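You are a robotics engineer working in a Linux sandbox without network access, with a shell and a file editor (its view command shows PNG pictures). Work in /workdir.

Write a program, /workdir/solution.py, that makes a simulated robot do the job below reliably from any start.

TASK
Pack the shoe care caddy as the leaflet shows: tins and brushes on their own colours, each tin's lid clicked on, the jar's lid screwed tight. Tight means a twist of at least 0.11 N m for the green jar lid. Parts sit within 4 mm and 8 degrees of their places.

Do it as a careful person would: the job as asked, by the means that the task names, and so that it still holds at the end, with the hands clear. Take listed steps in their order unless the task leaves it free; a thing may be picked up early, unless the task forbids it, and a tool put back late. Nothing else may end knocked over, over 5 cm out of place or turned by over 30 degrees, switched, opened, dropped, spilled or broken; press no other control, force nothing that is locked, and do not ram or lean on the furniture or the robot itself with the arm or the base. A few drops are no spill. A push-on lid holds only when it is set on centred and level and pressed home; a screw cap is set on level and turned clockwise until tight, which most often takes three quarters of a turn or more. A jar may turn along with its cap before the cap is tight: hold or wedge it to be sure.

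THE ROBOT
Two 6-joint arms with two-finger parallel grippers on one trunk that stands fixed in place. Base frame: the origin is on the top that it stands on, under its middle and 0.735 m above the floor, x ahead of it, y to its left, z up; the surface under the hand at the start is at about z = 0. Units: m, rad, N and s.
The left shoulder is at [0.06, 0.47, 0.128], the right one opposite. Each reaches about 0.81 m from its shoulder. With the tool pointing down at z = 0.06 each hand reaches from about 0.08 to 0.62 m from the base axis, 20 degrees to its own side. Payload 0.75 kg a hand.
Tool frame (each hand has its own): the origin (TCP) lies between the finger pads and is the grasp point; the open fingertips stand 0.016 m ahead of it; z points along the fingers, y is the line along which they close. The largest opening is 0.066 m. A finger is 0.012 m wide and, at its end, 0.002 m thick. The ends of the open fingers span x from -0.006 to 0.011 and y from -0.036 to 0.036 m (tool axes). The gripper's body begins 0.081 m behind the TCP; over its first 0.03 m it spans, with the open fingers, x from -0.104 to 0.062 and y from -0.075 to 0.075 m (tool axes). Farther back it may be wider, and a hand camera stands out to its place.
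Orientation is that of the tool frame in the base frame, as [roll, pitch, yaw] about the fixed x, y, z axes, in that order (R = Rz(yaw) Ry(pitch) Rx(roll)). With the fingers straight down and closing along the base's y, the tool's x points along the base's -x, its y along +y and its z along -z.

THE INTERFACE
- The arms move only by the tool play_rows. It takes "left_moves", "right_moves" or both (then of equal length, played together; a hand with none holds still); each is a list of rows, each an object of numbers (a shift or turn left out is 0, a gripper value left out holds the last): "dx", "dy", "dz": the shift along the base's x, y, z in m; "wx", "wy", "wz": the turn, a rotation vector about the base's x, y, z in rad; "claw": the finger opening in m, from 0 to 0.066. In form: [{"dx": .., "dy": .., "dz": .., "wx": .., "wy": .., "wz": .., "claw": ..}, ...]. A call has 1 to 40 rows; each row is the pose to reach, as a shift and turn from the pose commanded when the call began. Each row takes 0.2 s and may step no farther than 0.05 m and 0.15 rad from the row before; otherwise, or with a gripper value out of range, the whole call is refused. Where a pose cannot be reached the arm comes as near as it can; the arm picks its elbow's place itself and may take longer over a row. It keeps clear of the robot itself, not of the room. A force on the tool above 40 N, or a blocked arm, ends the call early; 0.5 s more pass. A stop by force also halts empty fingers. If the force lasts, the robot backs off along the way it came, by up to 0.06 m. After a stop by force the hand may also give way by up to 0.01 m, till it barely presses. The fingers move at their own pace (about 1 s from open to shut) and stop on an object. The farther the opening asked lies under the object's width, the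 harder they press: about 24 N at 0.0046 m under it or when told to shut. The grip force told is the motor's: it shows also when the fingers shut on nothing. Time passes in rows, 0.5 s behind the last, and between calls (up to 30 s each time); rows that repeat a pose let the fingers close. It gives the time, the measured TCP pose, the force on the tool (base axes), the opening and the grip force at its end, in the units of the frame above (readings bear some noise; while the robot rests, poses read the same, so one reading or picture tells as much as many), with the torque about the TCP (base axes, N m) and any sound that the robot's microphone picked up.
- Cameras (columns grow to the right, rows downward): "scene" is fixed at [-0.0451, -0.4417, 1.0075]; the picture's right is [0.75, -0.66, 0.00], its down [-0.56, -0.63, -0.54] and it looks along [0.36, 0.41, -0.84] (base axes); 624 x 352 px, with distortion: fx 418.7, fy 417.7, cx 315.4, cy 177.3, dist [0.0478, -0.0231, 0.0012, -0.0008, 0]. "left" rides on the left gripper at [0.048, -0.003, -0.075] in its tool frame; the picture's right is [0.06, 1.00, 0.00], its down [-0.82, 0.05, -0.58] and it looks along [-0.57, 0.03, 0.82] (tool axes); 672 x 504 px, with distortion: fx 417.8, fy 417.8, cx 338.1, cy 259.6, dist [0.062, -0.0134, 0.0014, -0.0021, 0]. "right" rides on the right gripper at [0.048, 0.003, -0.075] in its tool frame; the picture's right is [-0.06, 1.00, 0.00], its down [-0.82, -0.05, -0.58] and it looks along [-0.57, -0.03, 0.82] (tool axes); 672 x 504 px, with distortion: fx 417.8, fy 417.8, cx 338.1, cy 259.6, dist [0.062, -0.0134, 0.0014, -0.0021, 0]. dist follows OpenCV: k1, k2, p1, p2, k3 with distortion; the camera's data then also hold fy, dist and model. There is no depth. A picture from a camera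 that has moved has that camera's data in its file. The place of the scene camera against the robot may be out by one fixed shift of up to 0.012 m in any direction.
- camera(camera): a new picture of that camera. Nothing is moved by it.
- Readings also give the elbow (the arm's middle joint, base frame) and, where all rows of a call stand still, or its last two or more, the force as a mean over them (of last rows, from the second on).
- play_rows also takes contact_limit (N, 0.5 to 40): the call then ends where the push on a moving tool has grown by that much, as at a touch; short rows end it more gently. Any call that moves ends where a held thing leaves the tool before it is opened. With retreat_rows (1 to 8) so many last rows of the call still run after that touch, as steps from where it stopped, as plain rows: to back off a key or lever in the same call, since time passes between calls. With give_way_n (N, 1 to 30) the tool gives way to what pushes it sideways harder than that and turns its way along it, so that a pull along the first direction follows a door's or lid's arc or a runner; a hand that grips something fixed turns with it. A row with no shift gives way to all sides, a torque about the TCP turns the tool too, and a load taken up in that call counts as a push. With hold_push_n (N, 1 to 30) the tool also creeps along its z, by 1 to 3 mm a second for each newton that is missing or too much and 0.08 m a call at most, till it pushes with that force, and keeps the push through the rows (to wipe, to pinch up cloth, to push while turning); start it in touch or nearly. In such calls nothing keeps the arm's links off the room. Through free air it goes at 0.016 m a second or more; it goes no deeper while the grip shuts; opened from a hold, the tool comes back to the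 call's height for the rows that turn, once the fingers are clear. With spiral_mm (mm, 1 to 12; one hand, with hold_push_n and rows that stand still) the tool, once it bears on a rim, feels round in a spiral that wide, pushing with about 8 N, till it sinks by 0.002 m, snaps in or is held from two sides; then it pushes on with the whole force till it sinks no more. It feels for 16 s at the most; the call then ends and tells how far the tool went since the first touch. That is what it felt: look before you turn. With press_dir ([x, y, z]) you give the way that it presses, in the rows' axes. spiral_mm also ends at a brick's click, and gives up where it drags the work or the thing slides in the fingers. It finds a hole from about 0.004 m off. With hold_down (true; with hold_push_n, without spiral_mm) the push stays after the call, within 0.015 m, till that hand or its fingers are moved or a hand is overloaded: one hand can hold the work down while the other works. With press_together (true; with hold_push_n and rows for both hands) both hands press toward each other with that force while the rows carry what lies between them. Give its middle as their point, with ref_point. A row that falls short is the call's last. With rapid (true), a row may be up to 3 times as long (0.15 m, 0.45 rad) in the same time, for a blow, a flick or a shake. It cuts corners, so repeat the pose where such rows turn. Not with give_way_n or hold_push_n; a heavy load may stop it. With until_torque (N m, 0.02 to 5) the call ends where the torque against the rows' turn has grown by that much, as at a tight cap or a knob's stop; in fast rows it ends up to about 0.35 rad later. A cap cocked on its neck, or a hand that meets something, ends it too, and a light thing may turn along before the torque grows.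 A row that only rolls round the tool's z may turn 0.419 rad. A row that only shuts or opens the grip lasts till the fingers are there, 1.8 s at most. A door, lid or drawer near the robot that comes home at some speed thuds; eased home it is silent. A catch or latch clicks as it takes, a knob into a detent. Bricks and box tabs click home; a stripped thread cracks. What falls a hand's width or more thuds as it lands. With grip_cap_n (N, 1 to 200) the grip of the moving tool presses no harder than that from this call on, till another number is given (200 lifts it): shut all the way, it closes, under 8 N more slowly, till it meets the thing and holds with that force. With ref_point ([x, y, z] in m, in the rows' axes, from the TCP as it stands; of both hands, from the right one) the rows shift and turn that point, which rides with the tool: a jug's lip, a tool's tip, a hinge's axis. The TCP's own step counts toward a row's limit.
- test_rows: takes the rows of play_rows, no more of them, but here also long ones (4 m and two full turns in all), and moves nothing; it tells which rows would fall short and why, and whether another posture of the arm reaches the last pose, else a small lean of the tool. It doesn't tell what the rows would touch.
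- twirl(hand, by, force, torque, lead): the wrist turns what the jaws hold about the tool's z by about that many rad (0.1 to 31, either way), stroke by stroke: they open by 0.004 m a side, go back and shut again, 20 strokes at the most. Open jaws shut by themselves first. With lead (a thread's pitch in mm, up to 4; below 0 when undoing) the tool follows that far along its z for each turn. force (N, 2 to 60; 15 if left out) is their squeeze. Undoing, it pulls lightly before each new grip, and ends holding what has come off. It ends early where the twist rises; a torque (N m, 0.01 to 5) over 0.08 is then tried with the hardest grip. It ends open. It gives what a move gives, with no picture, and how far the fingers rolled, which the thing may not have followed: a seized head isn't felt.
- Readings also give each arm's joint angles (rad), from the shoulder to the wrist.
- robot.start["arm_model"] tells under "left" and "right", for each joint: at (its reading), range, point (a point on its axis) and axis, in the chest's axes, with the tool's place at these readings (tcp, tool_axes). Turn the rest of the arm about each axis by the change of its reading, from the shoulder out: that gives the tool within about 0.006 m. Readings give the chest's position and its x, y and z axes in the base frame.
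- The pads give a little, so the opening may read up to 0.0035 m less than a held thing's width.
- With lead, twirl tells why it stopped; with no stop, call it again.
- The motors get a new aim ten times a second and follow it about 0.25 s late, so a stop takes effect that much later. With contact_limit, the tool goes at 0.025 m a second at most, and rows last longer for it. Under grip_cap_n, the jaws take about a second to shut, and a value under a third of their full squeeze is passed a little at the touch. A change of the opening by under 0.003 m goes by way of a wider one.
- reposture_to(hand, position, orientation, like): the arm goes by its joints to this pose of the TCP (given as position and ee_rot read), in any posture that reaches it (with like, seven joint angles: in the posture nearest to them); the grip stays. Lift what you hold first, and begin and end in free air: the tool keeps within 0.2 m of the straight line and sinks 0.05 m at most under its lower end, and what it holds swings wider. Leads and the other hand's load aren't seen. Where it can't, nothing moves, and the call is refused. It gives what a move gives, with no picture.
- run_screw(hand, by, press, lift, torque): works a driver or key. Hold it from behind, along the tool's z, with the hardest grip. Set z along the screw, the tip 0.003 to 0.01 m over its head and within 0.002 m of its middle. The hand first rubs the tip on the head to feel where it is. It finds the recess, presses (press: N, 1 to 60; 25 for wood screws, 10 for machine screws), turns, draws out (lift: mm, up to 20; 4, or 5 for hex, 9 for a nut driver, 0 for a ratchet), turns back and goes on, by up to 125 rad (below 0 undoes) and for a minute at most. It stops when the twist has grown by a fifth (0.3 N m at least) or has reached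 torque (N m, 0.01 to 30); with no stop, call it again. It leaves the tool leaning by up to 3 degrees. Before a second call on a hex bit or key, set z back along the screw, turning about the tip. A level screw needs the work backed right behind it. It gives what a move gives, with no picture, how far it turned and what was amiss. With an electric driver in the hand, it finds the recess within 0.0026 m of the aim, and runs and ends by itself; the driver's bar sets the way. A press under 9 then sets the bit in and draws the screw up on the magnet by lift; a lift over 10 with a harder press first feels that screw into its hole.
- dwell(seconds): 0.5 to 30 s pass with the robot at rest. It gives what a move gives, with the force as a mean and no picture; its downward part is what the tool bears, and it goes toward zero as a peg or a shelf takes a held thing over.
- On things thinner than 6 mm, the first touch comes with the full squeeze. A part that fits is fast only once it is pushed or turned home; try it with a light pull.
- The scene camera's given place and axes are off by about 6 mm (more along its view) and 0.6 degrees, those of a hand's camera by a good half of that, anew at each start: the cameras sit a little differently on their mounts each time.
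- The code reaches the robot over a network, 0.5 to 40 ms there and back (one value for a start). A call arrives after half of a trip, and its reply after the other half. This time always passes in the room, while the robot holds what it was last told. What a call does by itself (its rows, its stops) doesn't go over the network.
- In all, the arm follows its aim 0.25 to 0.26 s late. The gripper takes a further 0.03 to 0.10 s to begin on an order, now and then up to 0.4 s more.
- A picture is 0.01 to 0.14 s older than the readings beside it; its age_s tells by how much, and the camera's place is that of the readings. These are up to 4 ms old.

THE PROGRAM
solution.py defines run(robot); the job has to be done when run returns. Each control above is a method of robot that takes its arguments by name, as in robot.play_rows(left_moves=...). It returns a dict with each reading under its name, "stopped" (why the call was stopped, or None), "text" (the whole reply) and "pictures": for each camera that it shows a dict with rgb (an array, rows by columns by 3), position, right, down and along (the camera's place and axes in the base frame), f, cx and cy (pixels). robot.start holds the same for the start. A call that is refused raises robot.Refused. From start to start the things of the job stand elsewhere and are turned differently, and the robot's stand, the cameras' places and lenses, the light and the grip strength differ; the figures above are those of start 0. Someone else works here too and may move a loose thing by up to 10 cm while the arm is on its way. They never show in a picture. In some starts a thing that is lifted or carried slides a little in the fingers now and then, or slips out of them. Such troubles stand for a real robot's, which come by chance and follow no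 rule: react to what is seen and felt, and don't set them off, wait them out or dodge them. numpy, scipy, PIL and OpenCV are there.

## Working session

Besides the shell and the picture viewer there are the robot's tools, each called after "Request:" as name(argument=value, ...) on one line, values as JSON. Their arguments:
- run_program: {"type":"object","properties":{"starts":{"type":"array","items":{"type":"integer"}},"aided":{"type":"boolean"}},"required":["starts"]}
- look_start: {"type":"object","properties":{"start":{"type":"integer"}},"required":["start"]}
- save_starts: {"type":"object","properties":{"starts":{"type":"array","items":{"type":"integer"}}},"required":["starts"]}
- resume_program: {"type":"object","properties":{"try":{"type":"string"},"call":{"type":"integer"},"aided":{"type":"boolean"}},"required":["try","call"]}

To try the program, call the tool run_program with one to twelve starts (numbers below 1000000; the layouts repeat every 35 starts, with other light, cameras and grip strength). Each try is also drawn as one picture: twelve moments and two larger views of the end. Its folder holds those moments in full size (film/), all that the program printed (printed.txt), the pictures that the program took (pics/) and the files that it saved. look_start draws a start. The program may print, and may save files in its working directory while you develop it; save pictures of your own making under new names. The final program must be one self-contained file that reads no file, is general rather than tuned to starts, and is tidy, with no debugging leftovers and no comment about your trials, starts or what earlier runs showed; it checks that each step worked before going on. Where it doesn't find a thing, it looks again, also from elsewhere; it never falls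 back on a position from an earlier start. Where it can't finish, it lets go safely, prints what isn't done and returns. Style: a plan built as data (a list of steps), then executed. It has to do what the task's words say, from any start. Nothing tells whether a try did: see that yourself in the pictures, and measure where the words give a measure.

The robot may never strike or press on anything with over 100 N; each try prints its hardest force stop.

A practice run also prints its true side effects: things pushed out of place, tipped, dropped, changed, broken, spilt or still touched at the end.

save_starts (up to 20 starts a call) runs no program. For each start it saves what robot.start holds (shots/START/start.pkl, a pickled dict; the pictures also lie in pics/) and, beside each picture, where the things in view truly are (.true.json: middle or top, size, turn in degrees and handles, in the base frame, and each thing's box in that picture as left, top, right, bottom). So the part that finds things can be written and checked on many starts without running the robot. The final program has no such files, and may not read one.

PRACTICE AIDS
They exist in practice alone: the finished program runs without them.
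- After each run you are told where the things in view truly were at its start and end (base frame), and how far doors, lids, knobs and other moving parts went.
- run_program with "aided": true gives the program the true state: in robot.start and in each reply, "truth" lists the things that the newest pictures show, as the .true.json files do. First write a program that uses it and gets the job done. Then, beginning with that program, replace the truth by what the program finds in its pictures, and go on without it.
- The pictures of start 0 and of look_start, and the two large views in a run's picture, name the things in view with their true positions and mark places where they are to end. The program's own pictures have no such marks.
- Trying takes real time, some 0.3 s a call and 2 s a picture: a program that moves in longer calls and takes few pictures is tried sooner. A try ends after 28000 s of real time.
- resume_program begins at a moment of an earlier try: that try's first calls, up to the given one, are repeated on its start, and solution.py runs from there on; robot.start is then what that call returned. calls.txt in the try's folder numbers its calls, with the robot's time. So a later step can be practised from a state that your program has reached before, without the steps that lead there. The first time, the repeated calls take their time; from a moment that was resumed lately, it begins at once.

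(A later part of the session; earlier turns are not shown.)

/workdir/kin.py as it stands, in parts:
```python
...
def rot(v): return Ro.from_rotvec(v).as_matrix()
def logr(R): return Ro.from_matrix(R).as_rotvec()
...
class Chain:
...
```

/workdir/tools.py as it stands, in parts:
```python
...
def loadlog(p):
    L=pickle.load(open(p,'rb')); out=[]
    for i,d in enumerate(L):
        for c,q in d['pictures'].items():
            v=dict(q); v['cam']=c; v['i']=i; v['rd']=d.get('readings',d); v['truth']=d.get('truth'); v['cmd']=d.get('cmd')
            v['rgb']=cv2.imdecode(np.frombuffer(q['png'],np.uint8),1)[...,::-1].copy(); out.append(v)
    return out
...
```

View /workdir/v/a.png

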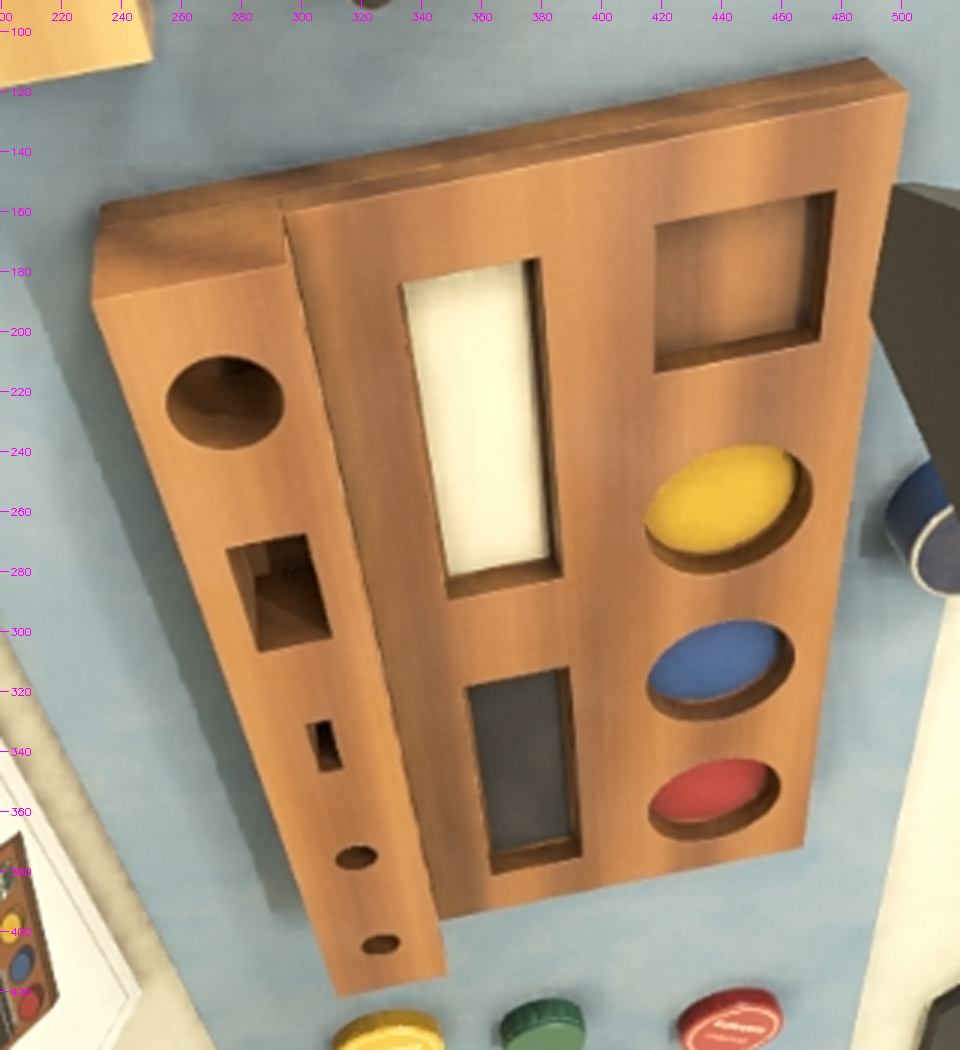

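```bash
cd /workdir; cat > cam.py <<'EOF'
import numpy as np,cv2
from kin import *
class Cam:
    """R: columns right, down, along in world; p: position"""
    def __init__(s,v,p=None,R=None):
        s.f=np.array([v['f'],v['fy']]); s.c=np.array([v['cx'],v['cy']]); s.d=np.array(v['dist'],float)
        s.p=np.array(v['position'],float) if p is None else p
        if R is None:
            U,_,W=np.linalg.svd(np.array([v['right'],v['down'],v['along']]).T); R=U@W
        s.R=R; s.v=v
    def moved(s,x):
        return Cam(s.v,s.p+x[:3],rot(x[3:6])@s.R)
    def proj(s,P):
        Q=(np.asarray(P)-s.p)@s.R
        z=np.maximum(Q[...,2],1e-3); x=Q[...,0]/z; y=Q[...,1]/z
        r2=np.minimum(x*x+y*y,2.5); k1,k2,p1,p2,_=s.d
        g=1+k1*r2+k2*r2*r2
        return np.stack([x*g+2*p1*x*y+p2*(r2+2*x*x),y*g+p1*(r2+2*y*y)+2*p2*x*y],-1)*s.f+s.c
    def ray(s,U):
        U=np.asarray(U,float); K=np.array([[s.f[0],0,s.c[0]],[0,s.f[1],s.c[1]],[0,0,1]])
        n=cv2.undistortPoints(U.reshape(-1,1,2),K,s.d)[:,0]
        return (np.c_[n,np.ones(len(n))]@s.R.T).reshape(U.shape[:-1]+(3,))
    def plane(s,U,z):
        d=s.ray(U); return s.p+d*((z-s.p[2])/d[...,2])[...,None]
EOF
cat > t1.py <<'EOF'
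from tools import *; from cam import *
from scipy.optimize import least_squares
V=loadlog('runs/006_start4/log.pkl')
v=[v for v in V if v['i']==90][0]; c=Cam(v)
f=lambda *a: np.array(a).reshape(-1,2)/3-0.5+[200,90]
U=f(103,205, 92,301, 867,57, 908,94, 803,847, 338,996, 286,264, 447,974, 283,213)
C=np.array([0.358,0.042,0])
def pts(zd,xr): return np.array([[.097,-.16,.008],[.097,-.16,.054],[-.097,-.16,.008],[-.097,-.16,zd],[-.097,.16,zd],[.097,.16,.054],[xr,-.16,.054],[xr,.16,.054],[xr,-.16,zd]])+C
r=least_squares(lambda x:(c.moved(x).proj(pts(x[6],x[7]))-U).ravel(),[0]*6+[.028,.05],x_scale=0.01)
print(r.x,r.fun.round(1)); c=c.moved(r.x); zd=r.x[6]
for n,u,z in [('jar',f(656,226,836,190,819,341,655,373),zd),('beige',f(400,283,540,257,562,577,449,599),zd),('black',f(466,687,569,666,582,856,491,874),zd),
 ('yel',f(729,509),zd),('blue',f(721,669),zd),('red',f(714,799),zd),('stick',f(225,403,167,403,284,403),.054),('er',f(226,549,305,534,332,637,258,652),.054),('horn',f(306,724,330,720,342,769,318,773),.054),('d',f(356,857,380,944,335,857,378,857),.054),('yr',f(645,520,812,493),zd)]:
    print(n,((c.plane(u,z)-C)[:,:2]*1000).round(1).tolist())
EOF
python3 t1.py
```

```text
[-0.01023428  0.00420835 -0.00419869  0.05943821 -0.00428636 -0.08826934
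  0.03043402  0.05347953] [-0.4 -0.9  0.3 -0.1  0.4  0.1 -0.4  0.  -0.   0.1  0.   0.1  0.5  0.3
  0.4 -0.1 -0.7  0.4]
jar [[-36.9, -137.9], [-82.4, -138.2], [-82.2, -92.9], [-36.7, -92.7]]
beige [[28.3, -135.7], [-7.3, -135.5], [-7.0, -20.9], [28.9, -20.9]]
black [[27.9, 22.0], [-7.2, 21.6], [-6.7, 135.5], [29.7, 135.5]]
yel [[-59.5, -36.3]]
blue [[-59.4, 38.3]]
red [[-59.1, 114.4]]
stick [[75.5, -126.5], [88.7, -129.6], [61.8, -123.3]]
er [[86.0, -80.2], [64.8, -80.1], [64.8, -39.2], [86.3, -39.1]]
horn [[79.0, -3.7], [71.7, -3.3], [72.1, 21.4], [79.8, 21.0]]
d [[75.5, 70.5], [75.8, 128.7], [82.4, 68.1], [68.2, 73.2]]
yr [[-33.5, -38.4], [-85.1, -36.3]]
```

```bash
cd /workdir; cat > edges.py <<'EOF'
import numpy as np,cv2
from cam import *
from scipy.ndimage import map_coordinates
def seg(a,b,step=0.005,trim=0.0015):
    a=np.array(a,float);b=np.array(b,float);L=np.linalg.norm(b-a);t=(b-a)/L
    n=max(2,int(round(L/step))) if step>0 else int(-step)
    s=np.linspace(trim,L-trim,n)
    return a+s[:,None]*t,np.tile(t,(n,1))
def circ(c,r,n):
    a=np.arange(n)*2*np.pi/n
    return np.c_[c[0]+r*np.cos(a),c[1]+r*np.sin(a),np.full(n,c[2])],np.c_[-np.sin(a),np.cos(a),0*a]
def rect(c,hx,hy,nx,ny):
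    k=[np.array(c)+[a*hx,b*hy,0] for a,b in((-1,-1),(1,-1),(1,1),(-1,1))]
    o=[seg(k[i],k[(i+1)%4],-(nx if i%2==0 else ny)) for i in range(4)]
    return np.vstack([x[0] for x in o]),np.vstack([x[1] for x in o])
G0=dict(zd=30,xr=53,xt=-59.5,yr=114,yb=38,yy=-37,rt=26,xj=-59.5,yj=-115.5,hj=22.7,xb=11,yk=78.5,ye=-78.5,bx=18,by=57,xh=75.5,ys=-126.5,rs=13.8,yer=-59.7,ex=10.7,ey=20.5,yh=9,hx=3.8,hy=12.4,y1=70.5,y2=128.7,rd=7.5,zt=54,zf=20,mx=9,my=0,mhx=160,mhy=440,hX=97)
def caddy_edges(G,eye):
    g={k:v/1000 for k,v in G.items()}; zd=g['zd']; zt=g['zt']; o=[]; hX=g['hX']
    for k in('yr','yb','yy'): o.append((k,)+circ((g['xt'],g[k],zd),g['rt'],36))
    o.append(('jar',)+rect((g['xj'],g['yj'],zd),g['hj'],g['hj'],8,8))
    for k in('yk','ye'): o.append((k,)+rect((g['xb'],g[k],zd),g['bx'],g['by'],7,18))
    o.append(('stick',)+circ((g['xh'],g['ys'],zt),g['rs'],24))
    o.append(('er',)+rect((g['xh'],g['yer'],zt),g['ex'],g['ey'],5,8))
    o.append(('horn',)+rect((g['xh'],g['yh'],zt),g['hx'],g['hy'],2,6))
    for k in('y1','y2'): o.append((k,)+circ((g['xh'],g[k],zt),g['rd'],16))
    S=lambda a,b,n:o.append(('out',)+seg(a,b,-n,0.004))
    z=0.008 if eye[0]<-hX else zd
    S((-hX,-.16,z),(-hX,.16,z),40) if z==zd else o.append(('low',)+seg((-hX,-.16,z),(-hX,.16,z),-40,.004))
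    if eye[0]<hX: S((hX,-.16,zt),(hX,.16,zt),40)
    for sg in(-1,1):
        if eye[1]*sg<0.16:
            S((-hX,sg*.16,zd),(g['xr']-.01,sg*.16,zd),20); S((g['xr'],sg*.16,zt),(hX,sg*.16,zt),8)
    if eye[0]>g['xr']+0.01: S((g['xr'],-.16,zt),(g['xr'],.16,zt),30)
    mx,my,a,b=g['mx'],g['my'],g['mhx'],g['mhy']
    for sg in(-1,1):
        z=0.008
        if (eye[0]-mx)*sg<a: o.append(('mat',)+seg((mx+sg*a,my-b,z),(mx+sg*a,my+b,z),-70))
        if (eye[1]-my)*sg<b: o.append(('mat',)+seg((mx-a,my+sg*b,z),(mx+a,my+sg*b,z),-26))
    return np.vstack([x[1] for x in o]),np.vstack([x[2] for x in o]),np.concatenate([[x[0]]*len(x[1]) for x in o])
def hit_box(P,eye,lo,hi):
    d=eye-P; d=np.where(np.abs(d)<1e-9,1e-9,d)
    a=(np.array(lo)-P)/d; b=(np.array(hi)-P)/d
    t0=np.minimum(a,b).max(1); t1=np.maximum(a,b).min(1)
    return (t1>np.maximum(t0,0.004))&(t0<1)
def field(rgb,s=0.8):
    im=cv2.GaussianBlur(rgb.astype(np.float32),(0,0),s)
    return im
def normals(c,P,T):
    U=c.proj(P); t=c.proj(P+T*1e-4)-U; t/=np.linalg.norm(t,axis=1)[:,None]+1e-12
    return U,np.c_[t[:,1],-t[:,0]]
def profile(im,U,N,L,step=0.5):
    s=np.arange(-L-1,L+1.01,step)
    Q=(U[:,None]+N[:,None]*s[None,:,None]).astype(np.float32)
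    pr=cv2.remap(im,Q[...,0],Q[...,1],cv2.INTER_CUBIC,borderMode=cv2.BORDER_REPLICATE)
    k=int(1/step)
    return s[k:-k],np.linalg.norm(pr[:,2*k:]-pr[:,:-2*k],axis=2)/2,pr[:,k:-k]
def search(im,U,N,L,thr=3):
    s,g,_=profile(im,U,N,L)
    sc=np.where((g[:,1:-1]>g[:,2:])&(g[:,1:-1]>=g[:,:-2])&(g[:,1:-1]>thr),np.minimum(g[:,1:-1],12)*np.exp(-0.5*(s[1:-1]/L*1.8)**2),0)
    k=sc.argmax(1)+1; i=np.arange(len(U)); a,b,c=g[i,k-1],g[i,k],g[i,k+1]
    return s[k]+0.25*(a-c)/np.minimum(a-2*b+c,-1e-6),sc.max(1)>0
def coarse(rgb,U,N,mask,rng=60,angs=np.radians(np.arange(-6,6.1,1.5)),scales=(0.96,1,1.04)):
    im=cv2.GaussianBlur(cv2.resize(rgb,None,fx=.5,fy=.5,interpolation=cv2.INTER_AREA).astype(np.float32),(0,0),0.9)
    gx=cv2.Sobel(im,-1,1,0,scale=1/8); gy=cv2.Sobel(im,-1,0,1,scale=1/8); r=rng//2
    m=cv2.resize(mask.astype(np.uint8),None,fx=.5,fy=.5,interpolation=cv2.INTER_NEAREST)>0
    F=[]
    for k in range(8):
        a=k*np.pi/8; al=np.linalg.norm(gx*np.cos(a)+gy*np.sin(a),axis=2); ac=np.linalg.norm(-gx*np.sin(a)+gy*np.cos(a),axis=2)
        F.append(np.pad(np.where(m,1.5,np.clip(al-ac,0,9)).astype(np.float32),2*r+40,constant_values=1.5))
    b=np.round(np.arctan2(N[:,1],N[:,0])/np.pi*8).astype(int)%8; ctr=U.mean(0); best=(-1,)
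    for a in angs:
      for sc in scales:
        M=sc*np.array([[np.cos(a),-np.sin(a)],[np.sin(a),np.cos(a)]]); W=(U-ctr)@M.T+ctr
        w=np.round((W-0.5)/2).astype(int)+r+40; S=np.zeros((2*r+1,2*r+1),np.float32)
        for (x,y),k in zip(w,b): S+=F[k][y:y+2*r+1,x:x+2*r+1]
        iy,ix=np.unravel_index(S.argmax(),S.shape)
        if S.max()>best[0]: best=(S.max(),W+2*np.array([ix-r,iy-r]))
    return best[0]/len(U),best[1]
EOF
cat > fitcal.py <<'EOF'
from tools import *; from edges import *
from scipy.optimize import least_squares
import sys
def fingermask(V):
    m=np.percentile(np.array([v['rgb'].max(2) for v in V]),85,axis=0)<120
    m=cv2.morphologyEx(m.astype(np.uint8),cv2.MORPH_OPEN,np.ones((5,5)))
    return cv2.dilate(m,np.ones((9,9)))>0
def visible(c,P,C,mask,G,marg=6):
    U=c.proj(P+C); ok=(U[:,0]>marg)&(U[:,0]<672-marg)&(U[:,1]>marg)&(U[:,1]<504-marg)&((P+C-c.p)@c.R[:,2]>0.02)
    ui=np.clip(U,0,[671,503]).astype(int); ok&=~mask[ui[:,1],ui[:,0]]
    e=c.p-C
    ok&=~hit_box(P,e,(G['xr']/1e3,-.1595,0),(.0965,.1595,.0535))&~hit_box(P,e,(-.0965,-.1595,0),(.0965,.1595,.0295))
    return ok
def refine(v,c,C,mask,G,Ls=(5,3,2,2)):
    im=field(v['rgb']); eye=c.p-C
    for L in Ls:
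        P,T,K=caddy_edges(G,eye); ok=visible(c,P,C,mask,G)&(K!='low'); idx=np.where(ok)[0]
        U,N=normals(c,P[ok]+C,T[ok]); s,f=search(im,U,N,L); Q=(U+N*s[:,None])[f]; N=N[f]; idx=idx[f]
        r=least_squares(lambda x:((c.moved(x).proj(P[idx]+C)-Q)*N).sum(1),np.zeros(6),loss='cauchy',f_scale=L/5,x_scale=0.01)
        c=c.moved(r.x)
    return c,dict(idx=idx,Q=Q,N=N,eye=eye,res=r.fun,K=K[idx],n=ok.sum())
if __name__=='__main__':
  out=[]
  for s,C in ((3,(.358,.042)),(4,(.358,.042)),(5,(.358,-.008)),(10,(.308,-.008))):
    V=loadlog(f'runs/006_start{s}/log.pkl'); C=np.r_[C,0]
    for h in('left','right'):
        W=[v for v in V if v['cam']==h and v['i']>0]; mask=fingermask(W)
        for v in W:
            c=Cam(v); P,T,K=caddy_edges(G0,c.p-C); ok=visible(c,P,C,mask&False,G0,0)&(K!='mat')
            if ok.sum()<200: continue
            P=P[ok][::2]+C; U,N=normals(c,P,T[ok][::2]); sc,Wp=coarse(v['rgb'],U,N,mask)
            r=least_squares(lambda x:np.r_[(c.moved(x).proj(P)-Wp).ravel(),x[:3]*500],np.zeros(6),x_scale=0.01)
            c2,inf=refine(v,c.moved(r.x),C,mask,G0,(8,5,3,2,2))
            inl=(np.abs(inf['res'])<0.7).sum()
            print(s,h,v['i'],f'{sc:.1f}',inf['n'],inl,((c2.p-c.p)*1e3).round(1),np.degrees(logr(c2.R@c.R.T)).round(2))
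            v2={k:x for k,x in v.items() if k not in('rgb','truth')}
            out.append(dict(s=s,h=h,v=v2,p=c2.p,R=c2.R,C=C,inf=inf,q=inl/inf['n'],mask=np.packbits(mask)))
  pickle.dump(out,open('cal1.pkl','wb'))
EOF
time python3 fitcal.py > cal1.txt; awk 'NR%5==0' cal1.txt
```

```text
3 left 15 3.7 213 179 [-0.7  0.1 -2.6] [ 0.49 -1.19  0.38]
3 left 25 3.6 173 128 [-3.6 -0.2 -7.5] [ 0.26 -0.38  0.74]
3 left 35 8.2 459 384 [-5.3 -6.9 -2.2] [-0.05 -1.28  0.97]
3 left 45 4.7 233 183 [-4.2 -3.9 -1.8] [ 0.11 -1.94  0.29]
3 left 55 5.3 125 88 [2.  1.5 2.1] [-0.19  0.07  0.73]
3 left 65 8.4 566 420 [-0.5  0.3 -0.6] [ 0.73 -0.91  0.52]
3 left 75 4.2 135 128 [-5.3  2.2  5.5] [ 1.15 -0.68  0.54]
3 right 86 8.0 432 388 [-6.6  3.  -2.6] [ 2.75  1.59 -1.57]
3 right 96 8.2 565 460 [-4.7  3.4 -1.4] [ 3.12  0.07 -1.61]
3 right 106 6.7 477 328 [-4.2  3.4 -0.7] [ 3.05  0.17 -1.79]
3 right 116 6.9 411 287 [-4.6  0.2 -4.5] [ 2.74  1.   -0.6 ]
3 right 126 6.5 364 321 [-4.5  2.   1.3] [ 3.14  0.38 -1.42]
3 right 136 6.6 331 218 [-1.7 -1.4  3.8] [ 3.    1.7  -1.32]
3 right 146 8.1 558 434 [-5.   3.5 -1.2] [ 3.26  0.27 -1.62]
4 left 11 6.2 419 302 [-3.9  0.2  2.6] [-2.65  0.71 -4.24]
4 left 21 7.3 433 287 [2.4 0.9 0.9] [-2.07  0.98 -5.1 ]
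4 left 31 8.2 475 432 [-6.   2.8  3.4] [-2.97 -2.46 -3.98]
4 left 41 8.0 502 410 [ 4.9  0.2 -4.2] [-3.61 -1.1  -3.77]
4 left 51 8.3 494 407 [3.5 1.8 1.2] [-3.28 -1.26 -3.84]
4 left 61 6.3 389 280 [-5.4 -1.4  1.6] [-3.06  1.21 -4.09]
4 left 71 7.5 454 387 [-3.4 -0.4  3.4] [-2.65  0.82 -4.23]
4 right 82 8.1 578 501 [-7.9  6.8 -3.9] [ 4.18 -0.35 -5.16]
4 right 92 8.2 350 253 [-6.4  2.9 -7.2] [ 2.28 -0.3  -4.42]
4 right 102 7.0 405 274 [-3.2  4.1 -2.5] [ 1.88  1.91 -4.86]
4 right 112 6.4 456 392 [-10.1   5.7  -2.6] [ 4.25  0.45 -5.87]
4 right 122 7.4 479 332 [-9.   3.9 -6.2] [ 3.14 -0.56 -5.09]
4 right 132 7.7 432 314 [-5.1  5.2 -3.5] [ 3.55  2.23 -4.31]
4 right 142 7.4 345 228 [-9.9  4.1 -7.8] [ 2.53 -0.13 -4.35]
5 left 7 8.2 442 395 [ -9.9 -11.3  -0.1] [-2.45  0.39  5.7 ]
5 left 17 6.7 284 187 [ 0.2 -7.1  2.4] [-1.54  1.48  4.89]
5 left 27 7.2 545 447 [-9.2 -5.4 -0.8] [-3.47  0.94  5.16]
5 left 39 6.6 281 202 [-0.9 -7.8  3.5] [-0.72  1.38  4.96]
5 left 49 7.9 582 478 [-7.7 -1.9  1.2] [-1.04  0.38  4.66]
5 left 61 5.7 355 284 [ -5.3 -10.7   1.5] [-3.01  1.4   5.97]
5 left 71 6.6 460 301 [-8.2 -3.6 -1.1] [-2.68  1.55  5.97]
5 right 82 7.4 454 407 [-14.3   4.8  -1.7] [ 6.54  3.7  -3.13]
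5 right 92 5.9 369 260 [-6.1 -1.4  6.4] [ 5.64  4.58 -3.92]
5 right 102 6.1 455 347 [-7.3 -3.7 -0.2] [ 7.05  1.11 -4.95]
5 right 112 7.5 535 442 [-9.7  5.8 -1.2] [ 6.8   0.84 -3.  ]
5 right 122 5.4 355 269 [-14.2   3.4   1.1] [ 6.22  3.8  -4.19]
5 right 132 6.6 467 328 [-9.2 -9.9  1.4] [ 7.04  2.59 -3.98]
5 right 142 6.6 378 271 [-5.7  2.4  8.2] [ 5.46  3.28 -4.3 ]
10 left 7 7.5 551 451 [-8.9 -3.2  4.2] [-5.41 -0.34  6.37]
10 left 17 6.2 376 278 [-7.5 -6.8  5. ] [-4.23  2.2   4.69]
10 left 27 4.9 321 286 [-15.2 -12.2   8. ] [-3.19  3.45  6.62]
10 left 37 5.0 235 154 [-5.7 -1.5  5.3] [-4.3   0.53  6.75]
10 left 49 6.4 412 296 [-4.6 -5.1  3.8] [-3.34  1.23  6.83]
10 left 59 4.4 143 114 [-8.8 -0.8  1.6] [-4.98  0.3   5.13]
10 left 71 7.0 510 386 [-6.3  0.8  2. ] [-3.32 -0.35  6.47]
10 right 82 7.3 445 325 [-3.8 -0.4 -4. ] [ 2.81 -0.41  0.08]
10 right 92 6.2 367 300 [-2.8 -0.9 -5. ] [2.46 0.78 0.25]
10 right 102 7.3 466 409 [-5.7  3.  -3.6] [ 2.5  -0.94 -0.17]
10 right 112 7.3 411 294 [-5.2 -2.  -5.5] [ 1.54  1.07 -0.01]
10 right 122 8.1 550 453 [-4.6 -0.8 -3.4] [ 2.41 -0.62  0.23]
10 right 132 6.8 430 278 [-5.5 -1.4 -3.2] [2.44 0.27 0.2 ]
10 right 142 6.7 364 210 [-4.8 -0.7 -4.9] [ 2.01  0.29 -0.01]
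real	0m30.888s
user	0m29.981s
sys	0m0.447s
```

```bash
cd /workdir; cat > bundle.py <<'EOF'
from fitcal import *
out=[o for o in pickle.load(open('cal1.pkl','rb')) if o['q']>0.55 and o['inf']['n']>250]
G=dict(G0); keys=[k for k in G if k not in('zf','zt','mhy')]
for o in out: o['rgb']=cv2.imdecode(np.frombuffer(o['v']['png'],np.uint8),1)[...,::-1].copy(); o['m']=np.unpackbits(o['mask']).reshape(504,672)>0
for it in range(4):
    H=np.zeros((len(keys),)*2); b=np.zeros(len(keys)); allr=[];allk=[]
    for o in out:
        c,inf=refine({'rgb':o['rgb']},Cam(o['v'],o['p'],o['R']),o['C'],o['m'],G,(2.5,2)); o['p'],o['R'],o['inf']=c.p,c.R,inf
        def res(c,G): return ((c.proj(caddy_edges(G,inf['eye'])[0][inf['idx']]+o['C'])-inf['Q'])*inf['N']).sum(1)
        r=res(c,G); w=1/np.sqrt(1+(r/.4)**2)
        A=np.array([(res(c.moved(np.eye(6)[i]*1e-5),G)-r)/1e-5 for i in range(6)]).T*w[:,None]
        B=np.array([(res(c,{**G,k:G[k]+.01})-r)/.01 if len(caddy_edges({**G,k:G[k]+.01},inf['eye'])[0])==len(caddy_edges(G,inf['eye'])[0]) else 0*r for k in keys]).T*w[:,None]
        Pj=lambda M:M-A@np.linalg.lstsq(A,M,rcond=None)[0]
        B=Pj(B); H+=B.T@B; b+=B.T@(r*w); allr.append(r); allk.append(inf['K'])
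    d=-np.linalg.solve(H+1e-3*np.eye(len(keys)),b)
    for k,x in zip(keys,d): G[k]=round(G[k]+x,2)
    r=np.concatenate(allr);K=np.concatenate(allk)
    print(np.median(np.abs(r)),{k:float(v) for k,v in G.items()})
print({k:(round(float(np.median(r[K==k])),2),round(float(np.median(abs(r[K==k]))),2)) for k in set(K)})
for o in out: del o['rgb'],o['m']
pickle.dump((G,out),open('cal2.pkl','wb'))
EOF
time python3 bundle.py
```

```text
0.3300484359931616 {'zd': 30.63, 'xr': 53.06, 'xt': -59.26, 'yr': 114.6, 'yb': 39.22, 'yy': -35.89, 'rt': 25.81, 'xj': -59.22, 'yj': -115.29, 'hj': 22.78, 'xb': 10.92, 'yk': 78.16, 'ye': -78.24, 'bx': 18.09, 'by': 57.11, 'xh': 75.21, 'ys': -126.22, 'rs': 13.67, 'yer': -59.9, 'ex': 10.68, 'ey': 20.59, 'yh': 8.36, 'hx': 3.69, 'hy': 12.34, 'y1': 70.17, 'y2': 128.26, 'rd': 7.16, 'zt': 54.0, 'zf': 20.0, 'mx': 8.89, 'my': -0.18, 'mhx': 159.9, 'mhy': 440.0, 'hX': 97.07}
0.19471605236624123 {'zd': 30.83, 'xr': 53.07, 'xt': -59.13, 'yr': 114.88, 'yb': 39.76, 'yy': -35.34, 'rt': 25.76, 'xj': -59.07, 'yj': -115.21, 'hj': 22.84, 'xb': 10.9, 'yk': 78.02, 'ye': -78.12, 'bx': 18.12, 'by': 57.18, 'xh': 75.09, 'ys': -126.1, 'rs': 13.65, 'yer': -60.0, 'ex': 10.68, 'ey': 20.68, 'yh': 8.1, 'hx': 3.67, 'hy': 12.4, 'y1': 70.09, 'y2': 128.15, 'rd': 7.11, 'zt': 54.0, 'zf': 20.0, 'mx': 8.91, 'my': -0.28, 'mhx': 159.76, 'mhy': 440.0, 'hX': 97.03}
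0.14386761812912047 {'zd': 30.88, 'xr': 53.07, 'xt': -59.09, 'yr': 114.96, 'yb': 39.9, 'yy': -35.18, 'rt': 25.75, 'xj': -59.02, 'yj': -115.18, 'hj': 22.86, 'xb': 10.9, 'yk': 77.99, 'ye': -78.1, 'bx': 18.13, 'by': 57.2, 'xh': 75.06, 'ys': -126.07, 'rs': 13.65, 'yer': -60.03, 'ex': 10.69, 'ey': 20.71, 'yh': 8.03, 'hx': 3.67, 'hy': 12.42, 'y1': 70.07, 'y2': 128.11, 'rd': 7.1, 'zt': 54.0, 'zf': 20.0, 'mx': 8.92, 'my': -0.25, 'mhx': 159.71, 'mhy': 440.0, 'hX': 97.01}
0.1368249158719579 {'zd': 30.89, 'xr': 53.07, 'xt': -59.08, 'yr': 114.98, 'yb': 39.94, 'yy': -35.12, 'rt': 25.75, 'xj': -59.01, 'yj': -115.17, 'hj': 22.87, 'xb': 10.9, 'yk': 77.99, 'ye': -78.1, 'bx': 18.14, 'by': 57.2, 'xh': 75.05, 'ys': -126.07, 'rs': 13.65, 'yer': -60.03, 'ex': 10.69, 'ey': 20.72, 'yh': 8.01, 'hx': 3.67, 'hy': 12.42, 'y1': 70.06, 'y2': 128.09, 'rd': 7.1, 'zt': 54.0, 'zf': 20.0, 'mx': 8.93, 'my': -0.21, 'mhx': 159.69, 'mhy': 440.0, 'hX': 97.0}
{np.str_('mat'): (0.02, 0.15), np.str_('out'): (-0.0, 0.11), np.str_('jar'): (-0.01, 0.14), np.str_('yr'): (-0.04, 0.12), np.str_('yb'): (-0.05, 0.12), np.str_('y1'): (-0.04, 0.14), np.str_('yy'): (0.02, 0.17), np.str_('stick'): (-0.07, 0.17), np.str_('er'): (-0.02, 0.15), np.str_('horn'): (-0.01, 0.14), np.str_('yk'): (-0.01, 0.13), np.str_('y2'): (-0.04, 0.13), np.str_('ye'): (0.01, 0.19)}
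real	1m55.211s
user	2m54.803s
sys	0m3.182s
```

```bash
cd /workdir; cat > errm.py <<'EOF'
from tools import *; from cam import *
from scipy.optimize import least_squares
np.set_printoptions(linewidth=200,suppress=True)
G,out=pickle.load(open('cal2.pkl','rb'))
D={}
for o in out: D.setdefault((o['s'],o['h']),[]).append(o)
data={}
for (s,h),O in D.items():
    st=pickle.load(open(f'shots/{s}/start.pkl','rb')); ch=Chain(st,h); L=[]
    for o in O:
        rd=o['v']['rd']; c=Cam(o['v']); p=np.array(rd[h+'_position']); R=Ro.from_euler('xyz',rd[h+'_ee_rot']).as_matrix()
        q=np.array(rd[h+'_joint angles'])[J]
        pf,Rf=ch.fk(q)
        L.append(dict(i=o['v']['i'],q=q,p=p,R=R,cp=c.p,cR=c.R,tp=o['p'],tR=o['R'],m=(c.p-p)@R,mR=R.T@c.R,fk=np.r_[(pf-p)*1e3,np.degrees(logr(Rf@R.T))],F=np.r_[rd[h+'_ft_force'],rd[h+'_moment']],cmd=o['v']['cmd'][h],n=o['inf']['n']))
    m=np.array([l['m'] for l in L]); print(s,h,len(L),'mount',m.mean(0)*1e3,m.std(0)*1e3,np.degrees(logr(L[0]['mR'])).round(2),'fk',np.array([l['fk'] for l in L]).std(0).round(2))
    data[s,h]=(ch,L)
pickle.dump(data,open('cal3.pkl','wb'))
for (s,h),(ch,L) in data.items():
    def res(x,mode):
        r=[]
        for l in L:
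            p0,R0=ch.fk(l['q']); p1,R1=ch.fk(l['q']+x[:6]); dR=R1@R0.T
            p=l['p']+p1-p0; R=dR@l['R']
            cp=p+R@(l['m']+x[6:9]); cR=R@rot(x[9:12])@l['mR']
            if mode: cp=rot(x[15:18])@(cp-ch.pt[1])+ch.pt[1]+x[12:15]; cR=rot(x[15:18])@cR
            r.append(np.r_[(l['tp']-cp)*1e3,np.degrees(logr(l['tR']@cR.T))*4])
        return np.array(r)
    for mode in (0,1):
        r=least_squares(lambda x:np.r_[res(x,mode).ravel(),x*10],np.zeros(18),loss='soft_l1')
        e=res(r.x,mode)
        print(s,h,'rms',(np.sqrt((e**2).mean(0))/[1,1,1,4,4,4]).round(2),'q',np.degrees(r.x[:6]).round(1),'m',(r.x[6:9]*1e3).round(1),np.degrees(r.x[9:12]).round(1),'b',(r.x[12:15]*1e3).round(1),np.degrees(r.x[15:18]).round(1))
EOF
python3 errm.py
```

```text
3 left 19 mount [ 48.13074268  -3.1216142  -75.08553232] [0.19454591 0.26703781 0.15482626] [-28.09 -26.39  83.51] fk [0.17 0.2  0.25 0.06 0.06 0.05]
3 right 35 mount [ 48.21561523   2.74088736 -74.48942625] [0.35626454 0.24789058 0.18319146] [-26.98 -28.57  90.05] fk [0.29 0.2  0.33 0.06 0.05 0.05]
4 left 34 mount [ 47.74598509  -3.17750944 -75.088155  ] [0.28510638 0.26045815 0.22180172] [-28.01 -26.38  83.46] fk [0.22 0.24 0.32 0.07 0.06 0.07]
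4 right 36 mount [ 47.8189046    2.52238492 -74.46988456] [0.29014243 0.2570996  0.14663824] [-26.94 -28.42  90.1 ] fk [0.29 0.24 0.39 0.06 0.04 0.06]
5 left 31 mount [ 47.55538957  -2.76039814 -75.21544844] [0.2507397  0.46332291 0.17142245] [-28.07 -26.36  83.67] fk [0.22 0.29 0.34 0.05 0.06 0.06]
5 right 33 mount [ 47.66553116   3.06119814 -74.39197035] [0.29304228 0.35194755 0.18748517] [-26.98 -28.5   90.24] fk [0.24 0.2  0.34 0.06 0.07 0.06]
10 left 26 mount [ 47.61377777  -3.06654737 -74.9367805 ] [0.20971439 0.20719847 0.16031717] [-28.05 -26.5   83.63] fk [0.28 0.26 0.23 0.05 0.05 0.06]
10 right 36 mount [ 47.69988063   2.7754367  -74.49794674] [0.18925407 0.2553664  0.16555337] [-26.86 -28.5   90.19] fk [0.29 0.21 0.28 0.04 0.07 0.07]
3 left rms [0.9  1.   0.96 0.05 0.06 0.07] q [ 0.4 -0.1  0.3 -0.6 -1.2  0.6] m [ 0.2 -1.6 -0.6] [-0.2 -0.  -0.1] b [0. 0. 0.] [0. 0. 0.]
3 left rms [0.4  0.38 0.51 0.05 0.05 0.07] q [-0.   0.2 -0.2 -0.6 -1.1  0.3] m [-1.   0.8  1. ] [-0.1 -0.  -0.1] b [-4.4  0.3  0.2] [ 0.  -0.  -0.2]
3 right rms [1.04 1.52 1.66 0.08 0.13 0.11] q [-0.4 -1.   0.9  2.7 -2.   2.2] m [-1.4 -1.5  1.2] [ 0.2  0.3 -0.8] b [0. 0. 0.] [0. 0. 0.]
3 right rms [0.38 0.41 0.26 0.04 0.08 0.09] q [-0.2 -0.2 -0.5  2.6 -1.5  0.3] m [-3.1 -1.7  0.1] [0.3 0.3 0.7] b [-7.5 -1.9 -1.9] [ 0.1  0.3 -0.6]
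4 left rms [1.16 2.07 1.63 0.11 0.1  0.11] q [-0.3 -0.8  1.   2.2 -2.4 -4.4] m [ 4.7 -2.5 -3.5] [ 0.2 -0.4 -0.1] b [0. 0. 0.] [0. 0. 0.]
4 left rms [0.37 0.43 0.32 0.05 0.07 0.08] q [-0.6 -0.1 -0.1  2.2 -2.1 -2.2] m [ 3.4  2.5 -3.9] [ 0.2 -0.3  2.5] b [-7.1  1.7 -1.6] [-0.   0.   0.1]
4 right rms [1.16 1.69 1.79 0.09 0.13 0.1 ] q [-0.7 -1.1  1.   3.4 -2.   2.6] m [-3.1  2.9  6.8] [ 0.4 -0.1  1.8] b [0. 0. 0.] [0. 0. 0.]
4 right rms [0.44 0.49 0.26 0.07 0.09 0.08] q [-0.1 -0.1 -0.3  3.4 -1.6  1.9] m [-5.6  1.4  5.9] [ 0.4 -0.   2.3] b [-7.2 -3.5 -1.4] [ 0.1 -0.  -0.9]
5 left rms [1.31 2.18 2.05 0.25 0.35 0.33] q [-0.4 -0.7  0.1  2.1 -0.4  1. ] m [-4.  -5.5  5. ] [-0.2 -0.5 -4. ] b [0. 0. 0.] [0. 0. 0.]
5 left rms [0.73 1.47 1.72 0.24 0.35 0.33] q [-0.1 -0.1 -0.9  1.9 -0.2  2.5] m [-5.6 -3.1  2.4] [-0.2 -0.5 -2.4] b [-4.8  2.7 -2.5] [-0.   0.3  0.3]
5 right rms [2.51 2.41 2.53 0.24 0.21 0.29] q [-2.3 -1.6  1.5  7.  -1.7  0.2] m [ 0.6  2.2 -0.7] [ 0.1 -0.1  1.1] b [0. 0. 0.] [0. 0. 0.]
5 right rms [1.25 1.8  0.75 0.15 0.19 0.27] q [-1.1 -0.5 -0.4  6.6 -1.3  1.4] m [-3.3  2.4  3.9] [ 0.3 -0.2  0.5] b [-5.6 -9.1  1.4] [ 0.2  0.6 -0.7]
10 left rms [4.06 2.86 5.08 0.52 0.86 0.23] q [-0.9 -0.8  1.   4.4 -2.9  0.9] m [ 3.  -6.3 -3. ] [-0.4 -0.2 -3.3] b [0. 0. 0.] [0. 0. 0.]
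10 left rms [3.31 1.81 4.57 0.52 0.87 0.18] q [-0.5  0.4 -0.8  4.3 -2.3  1.9] m [-1.9 -1.2 -2.7] [-0.4 -0.  -2. ] b [-12.1   4.4  -1.6] [-0.2 -0.1  0.9]
10 right rms [0.88 1.28 1.78 0.19 0.14 0.13] q [-0.4 -0.6  0.8  2.  -1.3 -0.3] m [0.6 1.6 3. ] [ 0.2 -0.2 -0.2] b [0. 0. 0.] [0. 0. 0.]
10 right rms [0.4  0.57 0.31 0.05 0.08 0.11] q [-0.7  0.5  0.2  2.4 -1.3 -0.5] m [-0.5  0.7  3. ] [ 0.  -0.1 -0.2] b [-3.6 -2.6  0.1] [ 0.1 -0.6 -0. ]
```

```bash
cd /workdir; cat > errm2.py <<'EOF'
from tools import *; from cam import *
from scipy.optimize import least_squares
np.set_printoptions(linewidth=220,suppress=True)
data=pickle.load(open('cal3.pkl','rb'))
def grav(ch,q):
    p,R,P,A=ch.fk(q,True)
    ms=[(0.8,(P[1]+P[2])/2,1),(0.75,P[2]*.5+P[4]*.5,2),(0.85,P[4]+R[:,2]*0.09,5)]
    t=np.zeros(6)
    for m,c,last in ms:
        for j in range(last+1): t[j]+=np.cross(c-P[j],[0,0,-9.81*m])@A[j]
    return t
for (s,h),(ch,L) in data.items():
    n=len(L); M=[];y=[]
    for l in L:
        p,R,P,A=ch.fk(l['q']); cp=l['cp']; g=grav(ch,l['q'])
        qc,_=ch.ik(l['cmd'][0],l['cmd'][1],l['q']); l['e']=qc-l['q']; l['g']=g
        l['J']=np.c_[np.cross(A,cp-P),A].T
        l['Jm']=np.block([[R,np.zeros((3,3))],[np.zeros((3,3)),R]])
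        l['Jb']=np.eye(6)[:,:3]
        u=P[2]-P[1]; f=P[4]-P[2]
        l['Jl']=np.c_[np.r_[u/np.linalg.norm(u),0,0,0],np.r_[f/np.linalg.norm(f),0,0,0]]
    W=np.array([1e3]*3+[57.3*5]*3)
    def fit(name,fe):
        x=None
        for it in range(3):
            A=[];b=[]
            for l in L:
                F=fe(l); 
                if x is None: x=np.zeros(12+F.shape[1])
                p0,R0=ch.fk(l['q']); p1,R1=ch.fk(l['q']+x[:6]); R=R1@R0.T@l['R']
                cp=l['p']+p1-p0+R@(l['m']+x[6:9]); cR=R@rot(x[9:12])@l['mR']
                b.append((np.r_[l['tp']-cp,logr(l['tR']@cR.T)]-F@x[12:])*W); A.append(np.c_[l['J'],l['Jm'],F]*W[:,None])
            A=np.array(A);b=np.array(b); w=np.ones(n)
            pr=np.r_[[10]*9,[100]*3,[3]*(len(x)-12)]
            for k in range(8):
                d=np.linalg.lstsq(np.vstack([(A*w[:,None,None]).reshape(-1,len(x)),np.diag(pr)]),np.r_[(b*w[:,None]).ravel(),-pr*x],rcond=None)[0]
                e=b-A@d; w=1/np.sqrt(1+(e**2).sum(1)/2)
            x=x+d
        print(s,h,name.ljust(6),'med',(np.median(abs(e),0)*1.48/[1,1,1,5,5,5]).round(2),'q',np.degrees(x[:6]).round(1),'m',(x[6:9]*1e3).round(1),np.degrees(x[9:12]).round(1),'x',(x[12:]*1e3).round(1))
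        return e
    fit('none',lambda l:np.zeros((6,0)))
    fit('base',lambda l:l['Jb'])
    fit('link',lambda l:l['Jl'])
    fit('grav',lambda l:(l['J']*l['g'])[:,1:5])
    fit('gravb',lambda l:np.c_[(l['J']*l['g'])[:,1:5],l['Jb']])
    fit('b+e',lambda l:np.c_[(l['J']*np.tanh((l['e']-np.median([k['e'] for k in L],0))/0.003)),l['Jb']])
    fit('b+gs',lambda l:np.c_[(l['J']*np.tanh(l['g']/0.01))[:,3:5],l['Jb']])
EOF
python3 errm2.py
```

```text
Traceback (most recent call last):
  File "/workdir/errm2.py", line 15, in <module>
    p,R,P,A=ch.fk(l['q']); cp=l['cp']; g=grav(ch,l['q'])
    ^^^^^^^
ValueError: not enough values to unpack (expected 4, got 2)
```

```bash
cd /workdir; sed -i "s/p,R,P,A=ch.fk(l\['q'\]);/p,R,P,A=ch.fk(l['q'],True);/" errm2.py; python3 errm2.py | cut -c1-200 | grep -v "^3 left"
```

```text
3 right none   med [1.29 1.3  1.98 0.1  0.12 0.12] q [-0.5 -1.   0.9  2.7 -2.   1.3] m [-1.5 -0.8  1. ] [0.2 0.3 0. ] x []
3 right base   med [0.43 0.43 0.49 0.07 0.09 0.12] q [-0.8 -0.2 -0.4  2.8 -1.6  1. ] m [-3.  -2.3  0.3] [0.2 0.4 0. ] x [-6.5 -2.3 -1.8]
3 right link   med [0.68 1.15 0.51 0.09 0.11 0.11] q [-0.4 -0.2  0.   2.7 -2.   1.4] m [-1.9 -1.  -2.3] [0.2 0.3 0. ] x [-2.3 -3.8]
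3 right grav   med [1.2  1.23 1.   0.13 0.11 0.09] q [-0.4 -1.2  3.4  2.7 -1.9  1.4] m [-1.5 -1.   1.6] [ 0.2  0.3 -0. ] x [  0.7 -13.1  16.7  17.9]
3 right gravb  med [0.4  0.51 0.41 0.06 0.09 0.12] q [-0.8 -0.1  0.3  2.8 -1.6  1. ] m [-3.  -2.3  0.2] [0.2 0.4 0. ] x [-0.3 -3.2  5.1  2.3 -6.6 -2.3 -1.6]
3 right b+e    med [0.37 0.52 0.45 0.06 0.07 0.09] q [-0.9 -0.1 -0.5  2.8 -1.5  1. ] m [-3.  -2.3  0.1] [0.2 0.4 0. ] x [-0.6 -0.2  0.3 -0.7 -0.  -1.6 -6.6 -2.3 -2.1]
3 right b+gs   med [0.4  0.48 0.52 0.06 0.09 0.12] q [-0.8 -0.2 -0.4  2.8 -1.6  1. ] m [-3.  -2.3  0.4] [0.2 0.4 0. ] x [ 0.4 -0.1 -6.5 -2.3 -1.7]
4 left none   med [1.07 2.08 1.59 0.09 0.11 0.12] q [-0.3 -0.8  1.   2.2 -2.4 -4.3] m [ 4.7 -2.5 -3.6] [ 0.2 -0.4  0. ] x []
4 left base   med [0.34 0.42 0.25 0.05 0.06 0.08] q [-0.7 -0.1 -0.1  2.2 -2.1 -4.7] m [ 3.4  0.4 -3.9] [ 0.2 -0.3  0. ] x [-6.9  1.7 -1.5]
4 left link   med [0.7  1.46 0.5  0.1  0.1  0.14] q [-0.3 -0.   0.2  2.2 -2.5 -4.3] m [ 4.2 -1.8 -6.5] [ 0.2 -0.3  0. ] x [-2.1 -4.3]
4 left grav   med [1.08 2.15 0.81 0.14 0.08 0.11] q [-0.3 -1.   3.3  2.2 -2.3 -4.3] m [ 4.7 -2.4 -3.3] [ 0.2 -0.4  0. ] x [  0.9 -11.4   7.1  18.6]
4 left gravb  med [0.33 0.39 0.22 0.04 0.07 0.08] q [-0.7 -0.1  0.   2.2 -2.1 -4.7] m [ 3.4  0.4 -4.1] [ 0.2 -0.3  0. ] x [-0.1 -0.6 -3.5  1.6 -7.   1.7 -1.7]
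4 left b+e    med [0.3  0.26 0.29 0.05 0.05 0.08] q [-0.7 -0.1 -0.1  2.2 -2.1 -4.7] m [ 3.4  0.3 -4. ] [ 0.2 -0.3  0. ] x [-0.3 -0.5 -0.6 -0.1 -0.1 -0.8 -6.9  1.7 -1.9]
4 left b+gs   med [0.33 0.45 0.25 0.05 0.06 0.08] q [-0.7 -0.1 -0.1  2.2 -2.1 -4.7] m [ 3.4  0.4 -4. ] [ 0.2 -0.3  0. ] x [-0.5  0.3 -7.   1.8 -1.6]
4 right none   med [0.95 1.69 2.1  0.11 0.1  0.13] q [-0.8 -1.   1.   3.4 -2.   4.3] m [-2.7  1.9  6.2] [ 0.4 -0.1  0. ] x []
4 right base   med [0.55 0.56 0.25 0.08 0.09 0.11] q [-1.  -0.2 -0.3  3.4 -1.6  4.1] m [-5.3 -0.3  5.5] [ 0.4 -0.1  0. ] x [-7.2 -3.4 -1.7]
4 right link   med [0.8  1.31 0.62 0.1  0.14 0.12] q [-0.7 -0.1 -0.1  3.4 -2.   4.4] m [-3.7  1.4  3.1] [ 0.4 -0.1  0. ] x [-2.6 -5. ]
4 right grav   med [1.07 1.67 0.69 0.15 0.12 0.08] q [-0.7 -1.2  4.3  3.4 -1.8  4.4] m [-2.7  1.3  7.1] [ 0.4 -0.2  0. ] x [  0.9 -17.3  17.5  20.5]
4 right gravb  med [0.53 0.56 0.27 0.08 0.08 0.11] q [-1.  -0.1 -0.7  3.4 -1.6  4.1] m [-5.4 -0.3  5.5] [ 0.4 -0.1  0. ] x [-0.2  1.7  1.9 -3.1 -7.4 -3.5 -1.6]
4 right b+e    med [0.55 0.5  0.28 0.08 0.1  0.09] q [-1.  -0.2 -0.3  3.4 -1.6  4.1] m [-5.3 -0.2  5.6] [ 0.4 -0.1  0. ] x [-0.5 -0.2 -0.1 -0.5 -0.1 -1.1 -7.2 -3.4 -1.8]
4 right b+gs   med [0.53 0.56 0.26 0.09 0.09 0.11] q [-1.  -0.2 -0.3  3.4 -1.6  4.1] m [-5.3 -0.3  5.5] [ 0.4 -0.1  0. ] x [ 0.1 -0.1 -7.2 -3.4 -1.7]
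5 left none   med [1.82 1.96 2.36 0.18 0.13 0.26] q [-0.5 -0.6  0.1  2.1 -0.5  5. ] m [-3.9 -2.6  4.2] [-0.2 -0.5 -0.1] x []
5 left base   med [0.64 1.34 0.81 0.14 0.14 0.24] q [-0.6  0.1 -1.   2.1 -0.2  4.9] m [-5.4 -1.1  2.3] [-0.1 -0.5 -0. ] x [-5.1  2.6 -3. ]
5 left link   med [0.94 1.38 0.59 0.15 0.14 0.28] q [-0.4  0.2 -0.6  2.1 -0.6  4.9] m [-4.5 -2.4 -0.4] [-0.1 -0.5 -0.1] x [-3.3 -3.7]
5 left grav   med [1.48 1.76 1.12 0.16 0.15 0.32] q [-0.5 -0.8  2.7  2.1 -0.2  5. ] m [-3.8 -2.5  6.2] [-0.2 -0.5 -0. ] x [  0.6 -14.2  22.   29.5]
5 left gravb  med [0.65 1.27 0.75 0.13 0.15 0.26] q [-0.6  0.2 -0.1  2.1 -0.2  4.8] m [-5.4 -1.1  2.9] [-0.2 -0.5 -0. ] x [-0.3 -4.   7.4  8.9 -5.2  2.6 -2.2]
5 left b+e    med [0.78 1.44 0.6  0.15 0.15 0.25] q [-0.6  0.1 -1.1  2.1  0.1  4.8] m [-5.5 -1.1  2.1] [-0.2 -0.5 -0. ] x [-0.7 -0.5  0.  -0.1  0.3  1.1 -5.   2.3 -4.3]
5 left b+gs   med [0.61 1.33 0.78 0.17 0.16 0.26] q [-0.6  0.1 -1.   2.1 -0.1  4.8] m [-5.4 -1.1  2.6] [-0.1 -0.5 -0. ] x [ 0.5  0.7 -5.1  2.6 -2.7]
5 right none   med [2.49 2.51 2.6  0.22 0.2  0.26] q [-2.3 -1.6  1.5  7.  -1.6  1.3] m [ 0.3  0.8 -0.2] [ 0.  -0.1  0. ] x []
5 right base   med [1.42 1.55 1.36 0.13 0.21 0.31] q [-1.8 -0.4 -0.6  7.  -1.   2. ] m [-3.2  2.4  4.7] [ 0.1 -0.1  0. ] x [ -3.1 -10.7   0.8]
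5 right link   med [1.65 2.12 0.99 0.15 0.25 0.37] q [-2.2 -0.2 -0.5  7.  -1.2  1.6] m [-0.1  2.1 -4.6] [ 0.1 -0.1  0. ] x [-6.3 -6.7]
5 right grav   med [2.79 2.45 2.03 0.2  0.24 0.38] q [-2.4 -1.7  6.3  6.9 -1.2  1.4] m [0.3 0.6 2.1] [ 0.1 -0.1  0. ] x [  0.6 -25.8  21.4  30.7]
5 right gravb  med [1.28 1.66 1.1  0.14 0.23 0.29] q [-1.8 -0.   1.8  7.  -1.1  1.9] m [-3.2  2.2  4.7] [ 0.2 -0.1  0. ] x [ -1.1 -11.4   9.9  14.3  -3.8 -10.6   1.3]
5 right b+e    med [1.09 1.44 0.92 0.13 0.17 0.28] q [-1.9 -0.2 -1.   7.1 -0.7  1.9] m [-3.3  2.1  4.6] [ 0.2 -0.1  0. ] x [ -2.2  -0.5   2.6  -1.6  -0.6  -5.2  -4.2 -11.   -0.8]
5 right b+gs   med [1.39 1.62 1.35 0.13 0.16 0.3 ] q [-1.8 -0.4 -0.5  7.  -1.1  2. ] m [-3.3  2.5  5.4] [ 0.1 -0.1  0. ] x [  0.5   1.4  -2.9 -10.9   1.4]
10 left none   med [1.93 1.8  3.68 0.14 0.16 0.16] q [-1.  -0.8  0.9  4.4 -2.8  4.1] m [ 3.4 -3.  -2.5] [-0.4 -0.2 -0. ] x []
10 left base   med [0.65 0.73 0.4  0.09 0.09 0.17] q [-1.4  0.2 -0.8  4.4 -2.3  3.8] m [-1.6  0.7 -3.5] [-0.4 -0.  -0. ] x [-12.1   3.8  -2.2]
10 left link   med [0.99 1.7  1.44 0.26 0.14 0.17] q [-0.8  0.1  0.1  4.4 -3.1  4.3] m [ 1.  -2.6 -7.7] [-0.4 -0.1 -0. ] x [-3.8 -5.8]
10 left grav   med [1.72 2.07 1.22 0.27 0.11 0.12] q [-1.1 -1.2  6.2  4.4 -2.4  4.1] m [ 2.8 -3.1 -0.4] [-0.4 -0.2 -0. ] x [  1.2 -27.9  15.1  48.1]
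10 left gravb  med [0.71 0.71 0.35 0.08 0.09 0.14] q [-1.4  0.4  0.3  4.3 -2.3  3.9] m [-1.7  0.7 -3.6] [-0.4 -0.1 -0. ] x [ -0.3  -5.4  -2.3  11.6 -12.2   4.   -2.1]
10 left b+e    med [0.65 0.55 0.4  0.09 0.09 0.13] q [-1.5  0.3 -0.9  4.4 -2.2  3.9] m [-1.8  0.8 -4. ] [-0.4 -0.  -0. ] x [ -0.4   0.2  -0.1  -0.4   0.1  -1.8 -12.4   3.8  -3. ]
10 left b+gs   med [0.69 0.73 0.37 0.1  0.08 0.15] q [-1.4  0.2 -0.8  4.4 -2.2  3.9] m [-1.6  0.7 -3.3] [-0.4 -0.1 -0. ] x [ -0.    1.  -12.    3.9  -2.3]
10 right none   med [0.81 1.43 2.06 0.17 0.13 0.09] q [-0.4 -0.5  0.7  2.1 -1.2 -0.5] m [0.7 2.2 3.2] [ 0.2 -0.2  0. ] x []
10 right base   med [0.35 0.52 0.61 0.17 0.1  0.08] q [-0.7  0.2 -0.1  2.1 -1.2 -0.8] m [-0.3  0.8  2.7] [ 0.2 -0.2 -0. ] x [-5.7 -1.8 -0.1]
10 right link   med [0.6  0.66 0.81 0.21 0.1  0.1 ] q [-0.4  0.1  0.   2.  -1.3 -0.4] m [0.3 1.8 1.7] [ 0.1 -0.1  0. ] x [-1.  -3.9]
10 right grav   med [1.03 1.22 0.99 0.19 0.17 0.09] q [-0.4 -1.   2.7  2.  -1.2 -0.4] m [0.5 1.6 3.8] [ 0.1 -0.1  0. ] x [ 1.2 -9.8  0.2 17.8]
10 right gravb  med [0.45 0.54 0.56 0.16 0.09 0.08] q [-0.7  0.2 -1.3  2.  -1.2 -0.7] m [-0.4  0.8  2.5] [ 0.2 -0.2 -0. ] x [ 0.1  5.8 -8.6 -1.6 -5.7 -2.  -0.3]
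10 right b+e    med [0.35 0.33 0.6  0.17 0.07 0.1 ] q [-0.7  0.1 -0.1  2.  -1.2 -0.8] m [-0.4  1.1  2.4] [ 0.1 -0.2 -0. ] x [-0.6 -0.5 -1.3  0.5  0.1 -0.7 -5.4 -1.6 -0.7]
10 right b+gs   med [0.42 0.55 0.61 0.15 0.09 0.07] q [-0.7  0.2 -0.1  2.  -1.2 -0.7] m [-0.4  0.8  2.5] [ 0.2 -0.2 -0. ] x [-0.9  0.4 -5.6 -1.8 -0.3]
```

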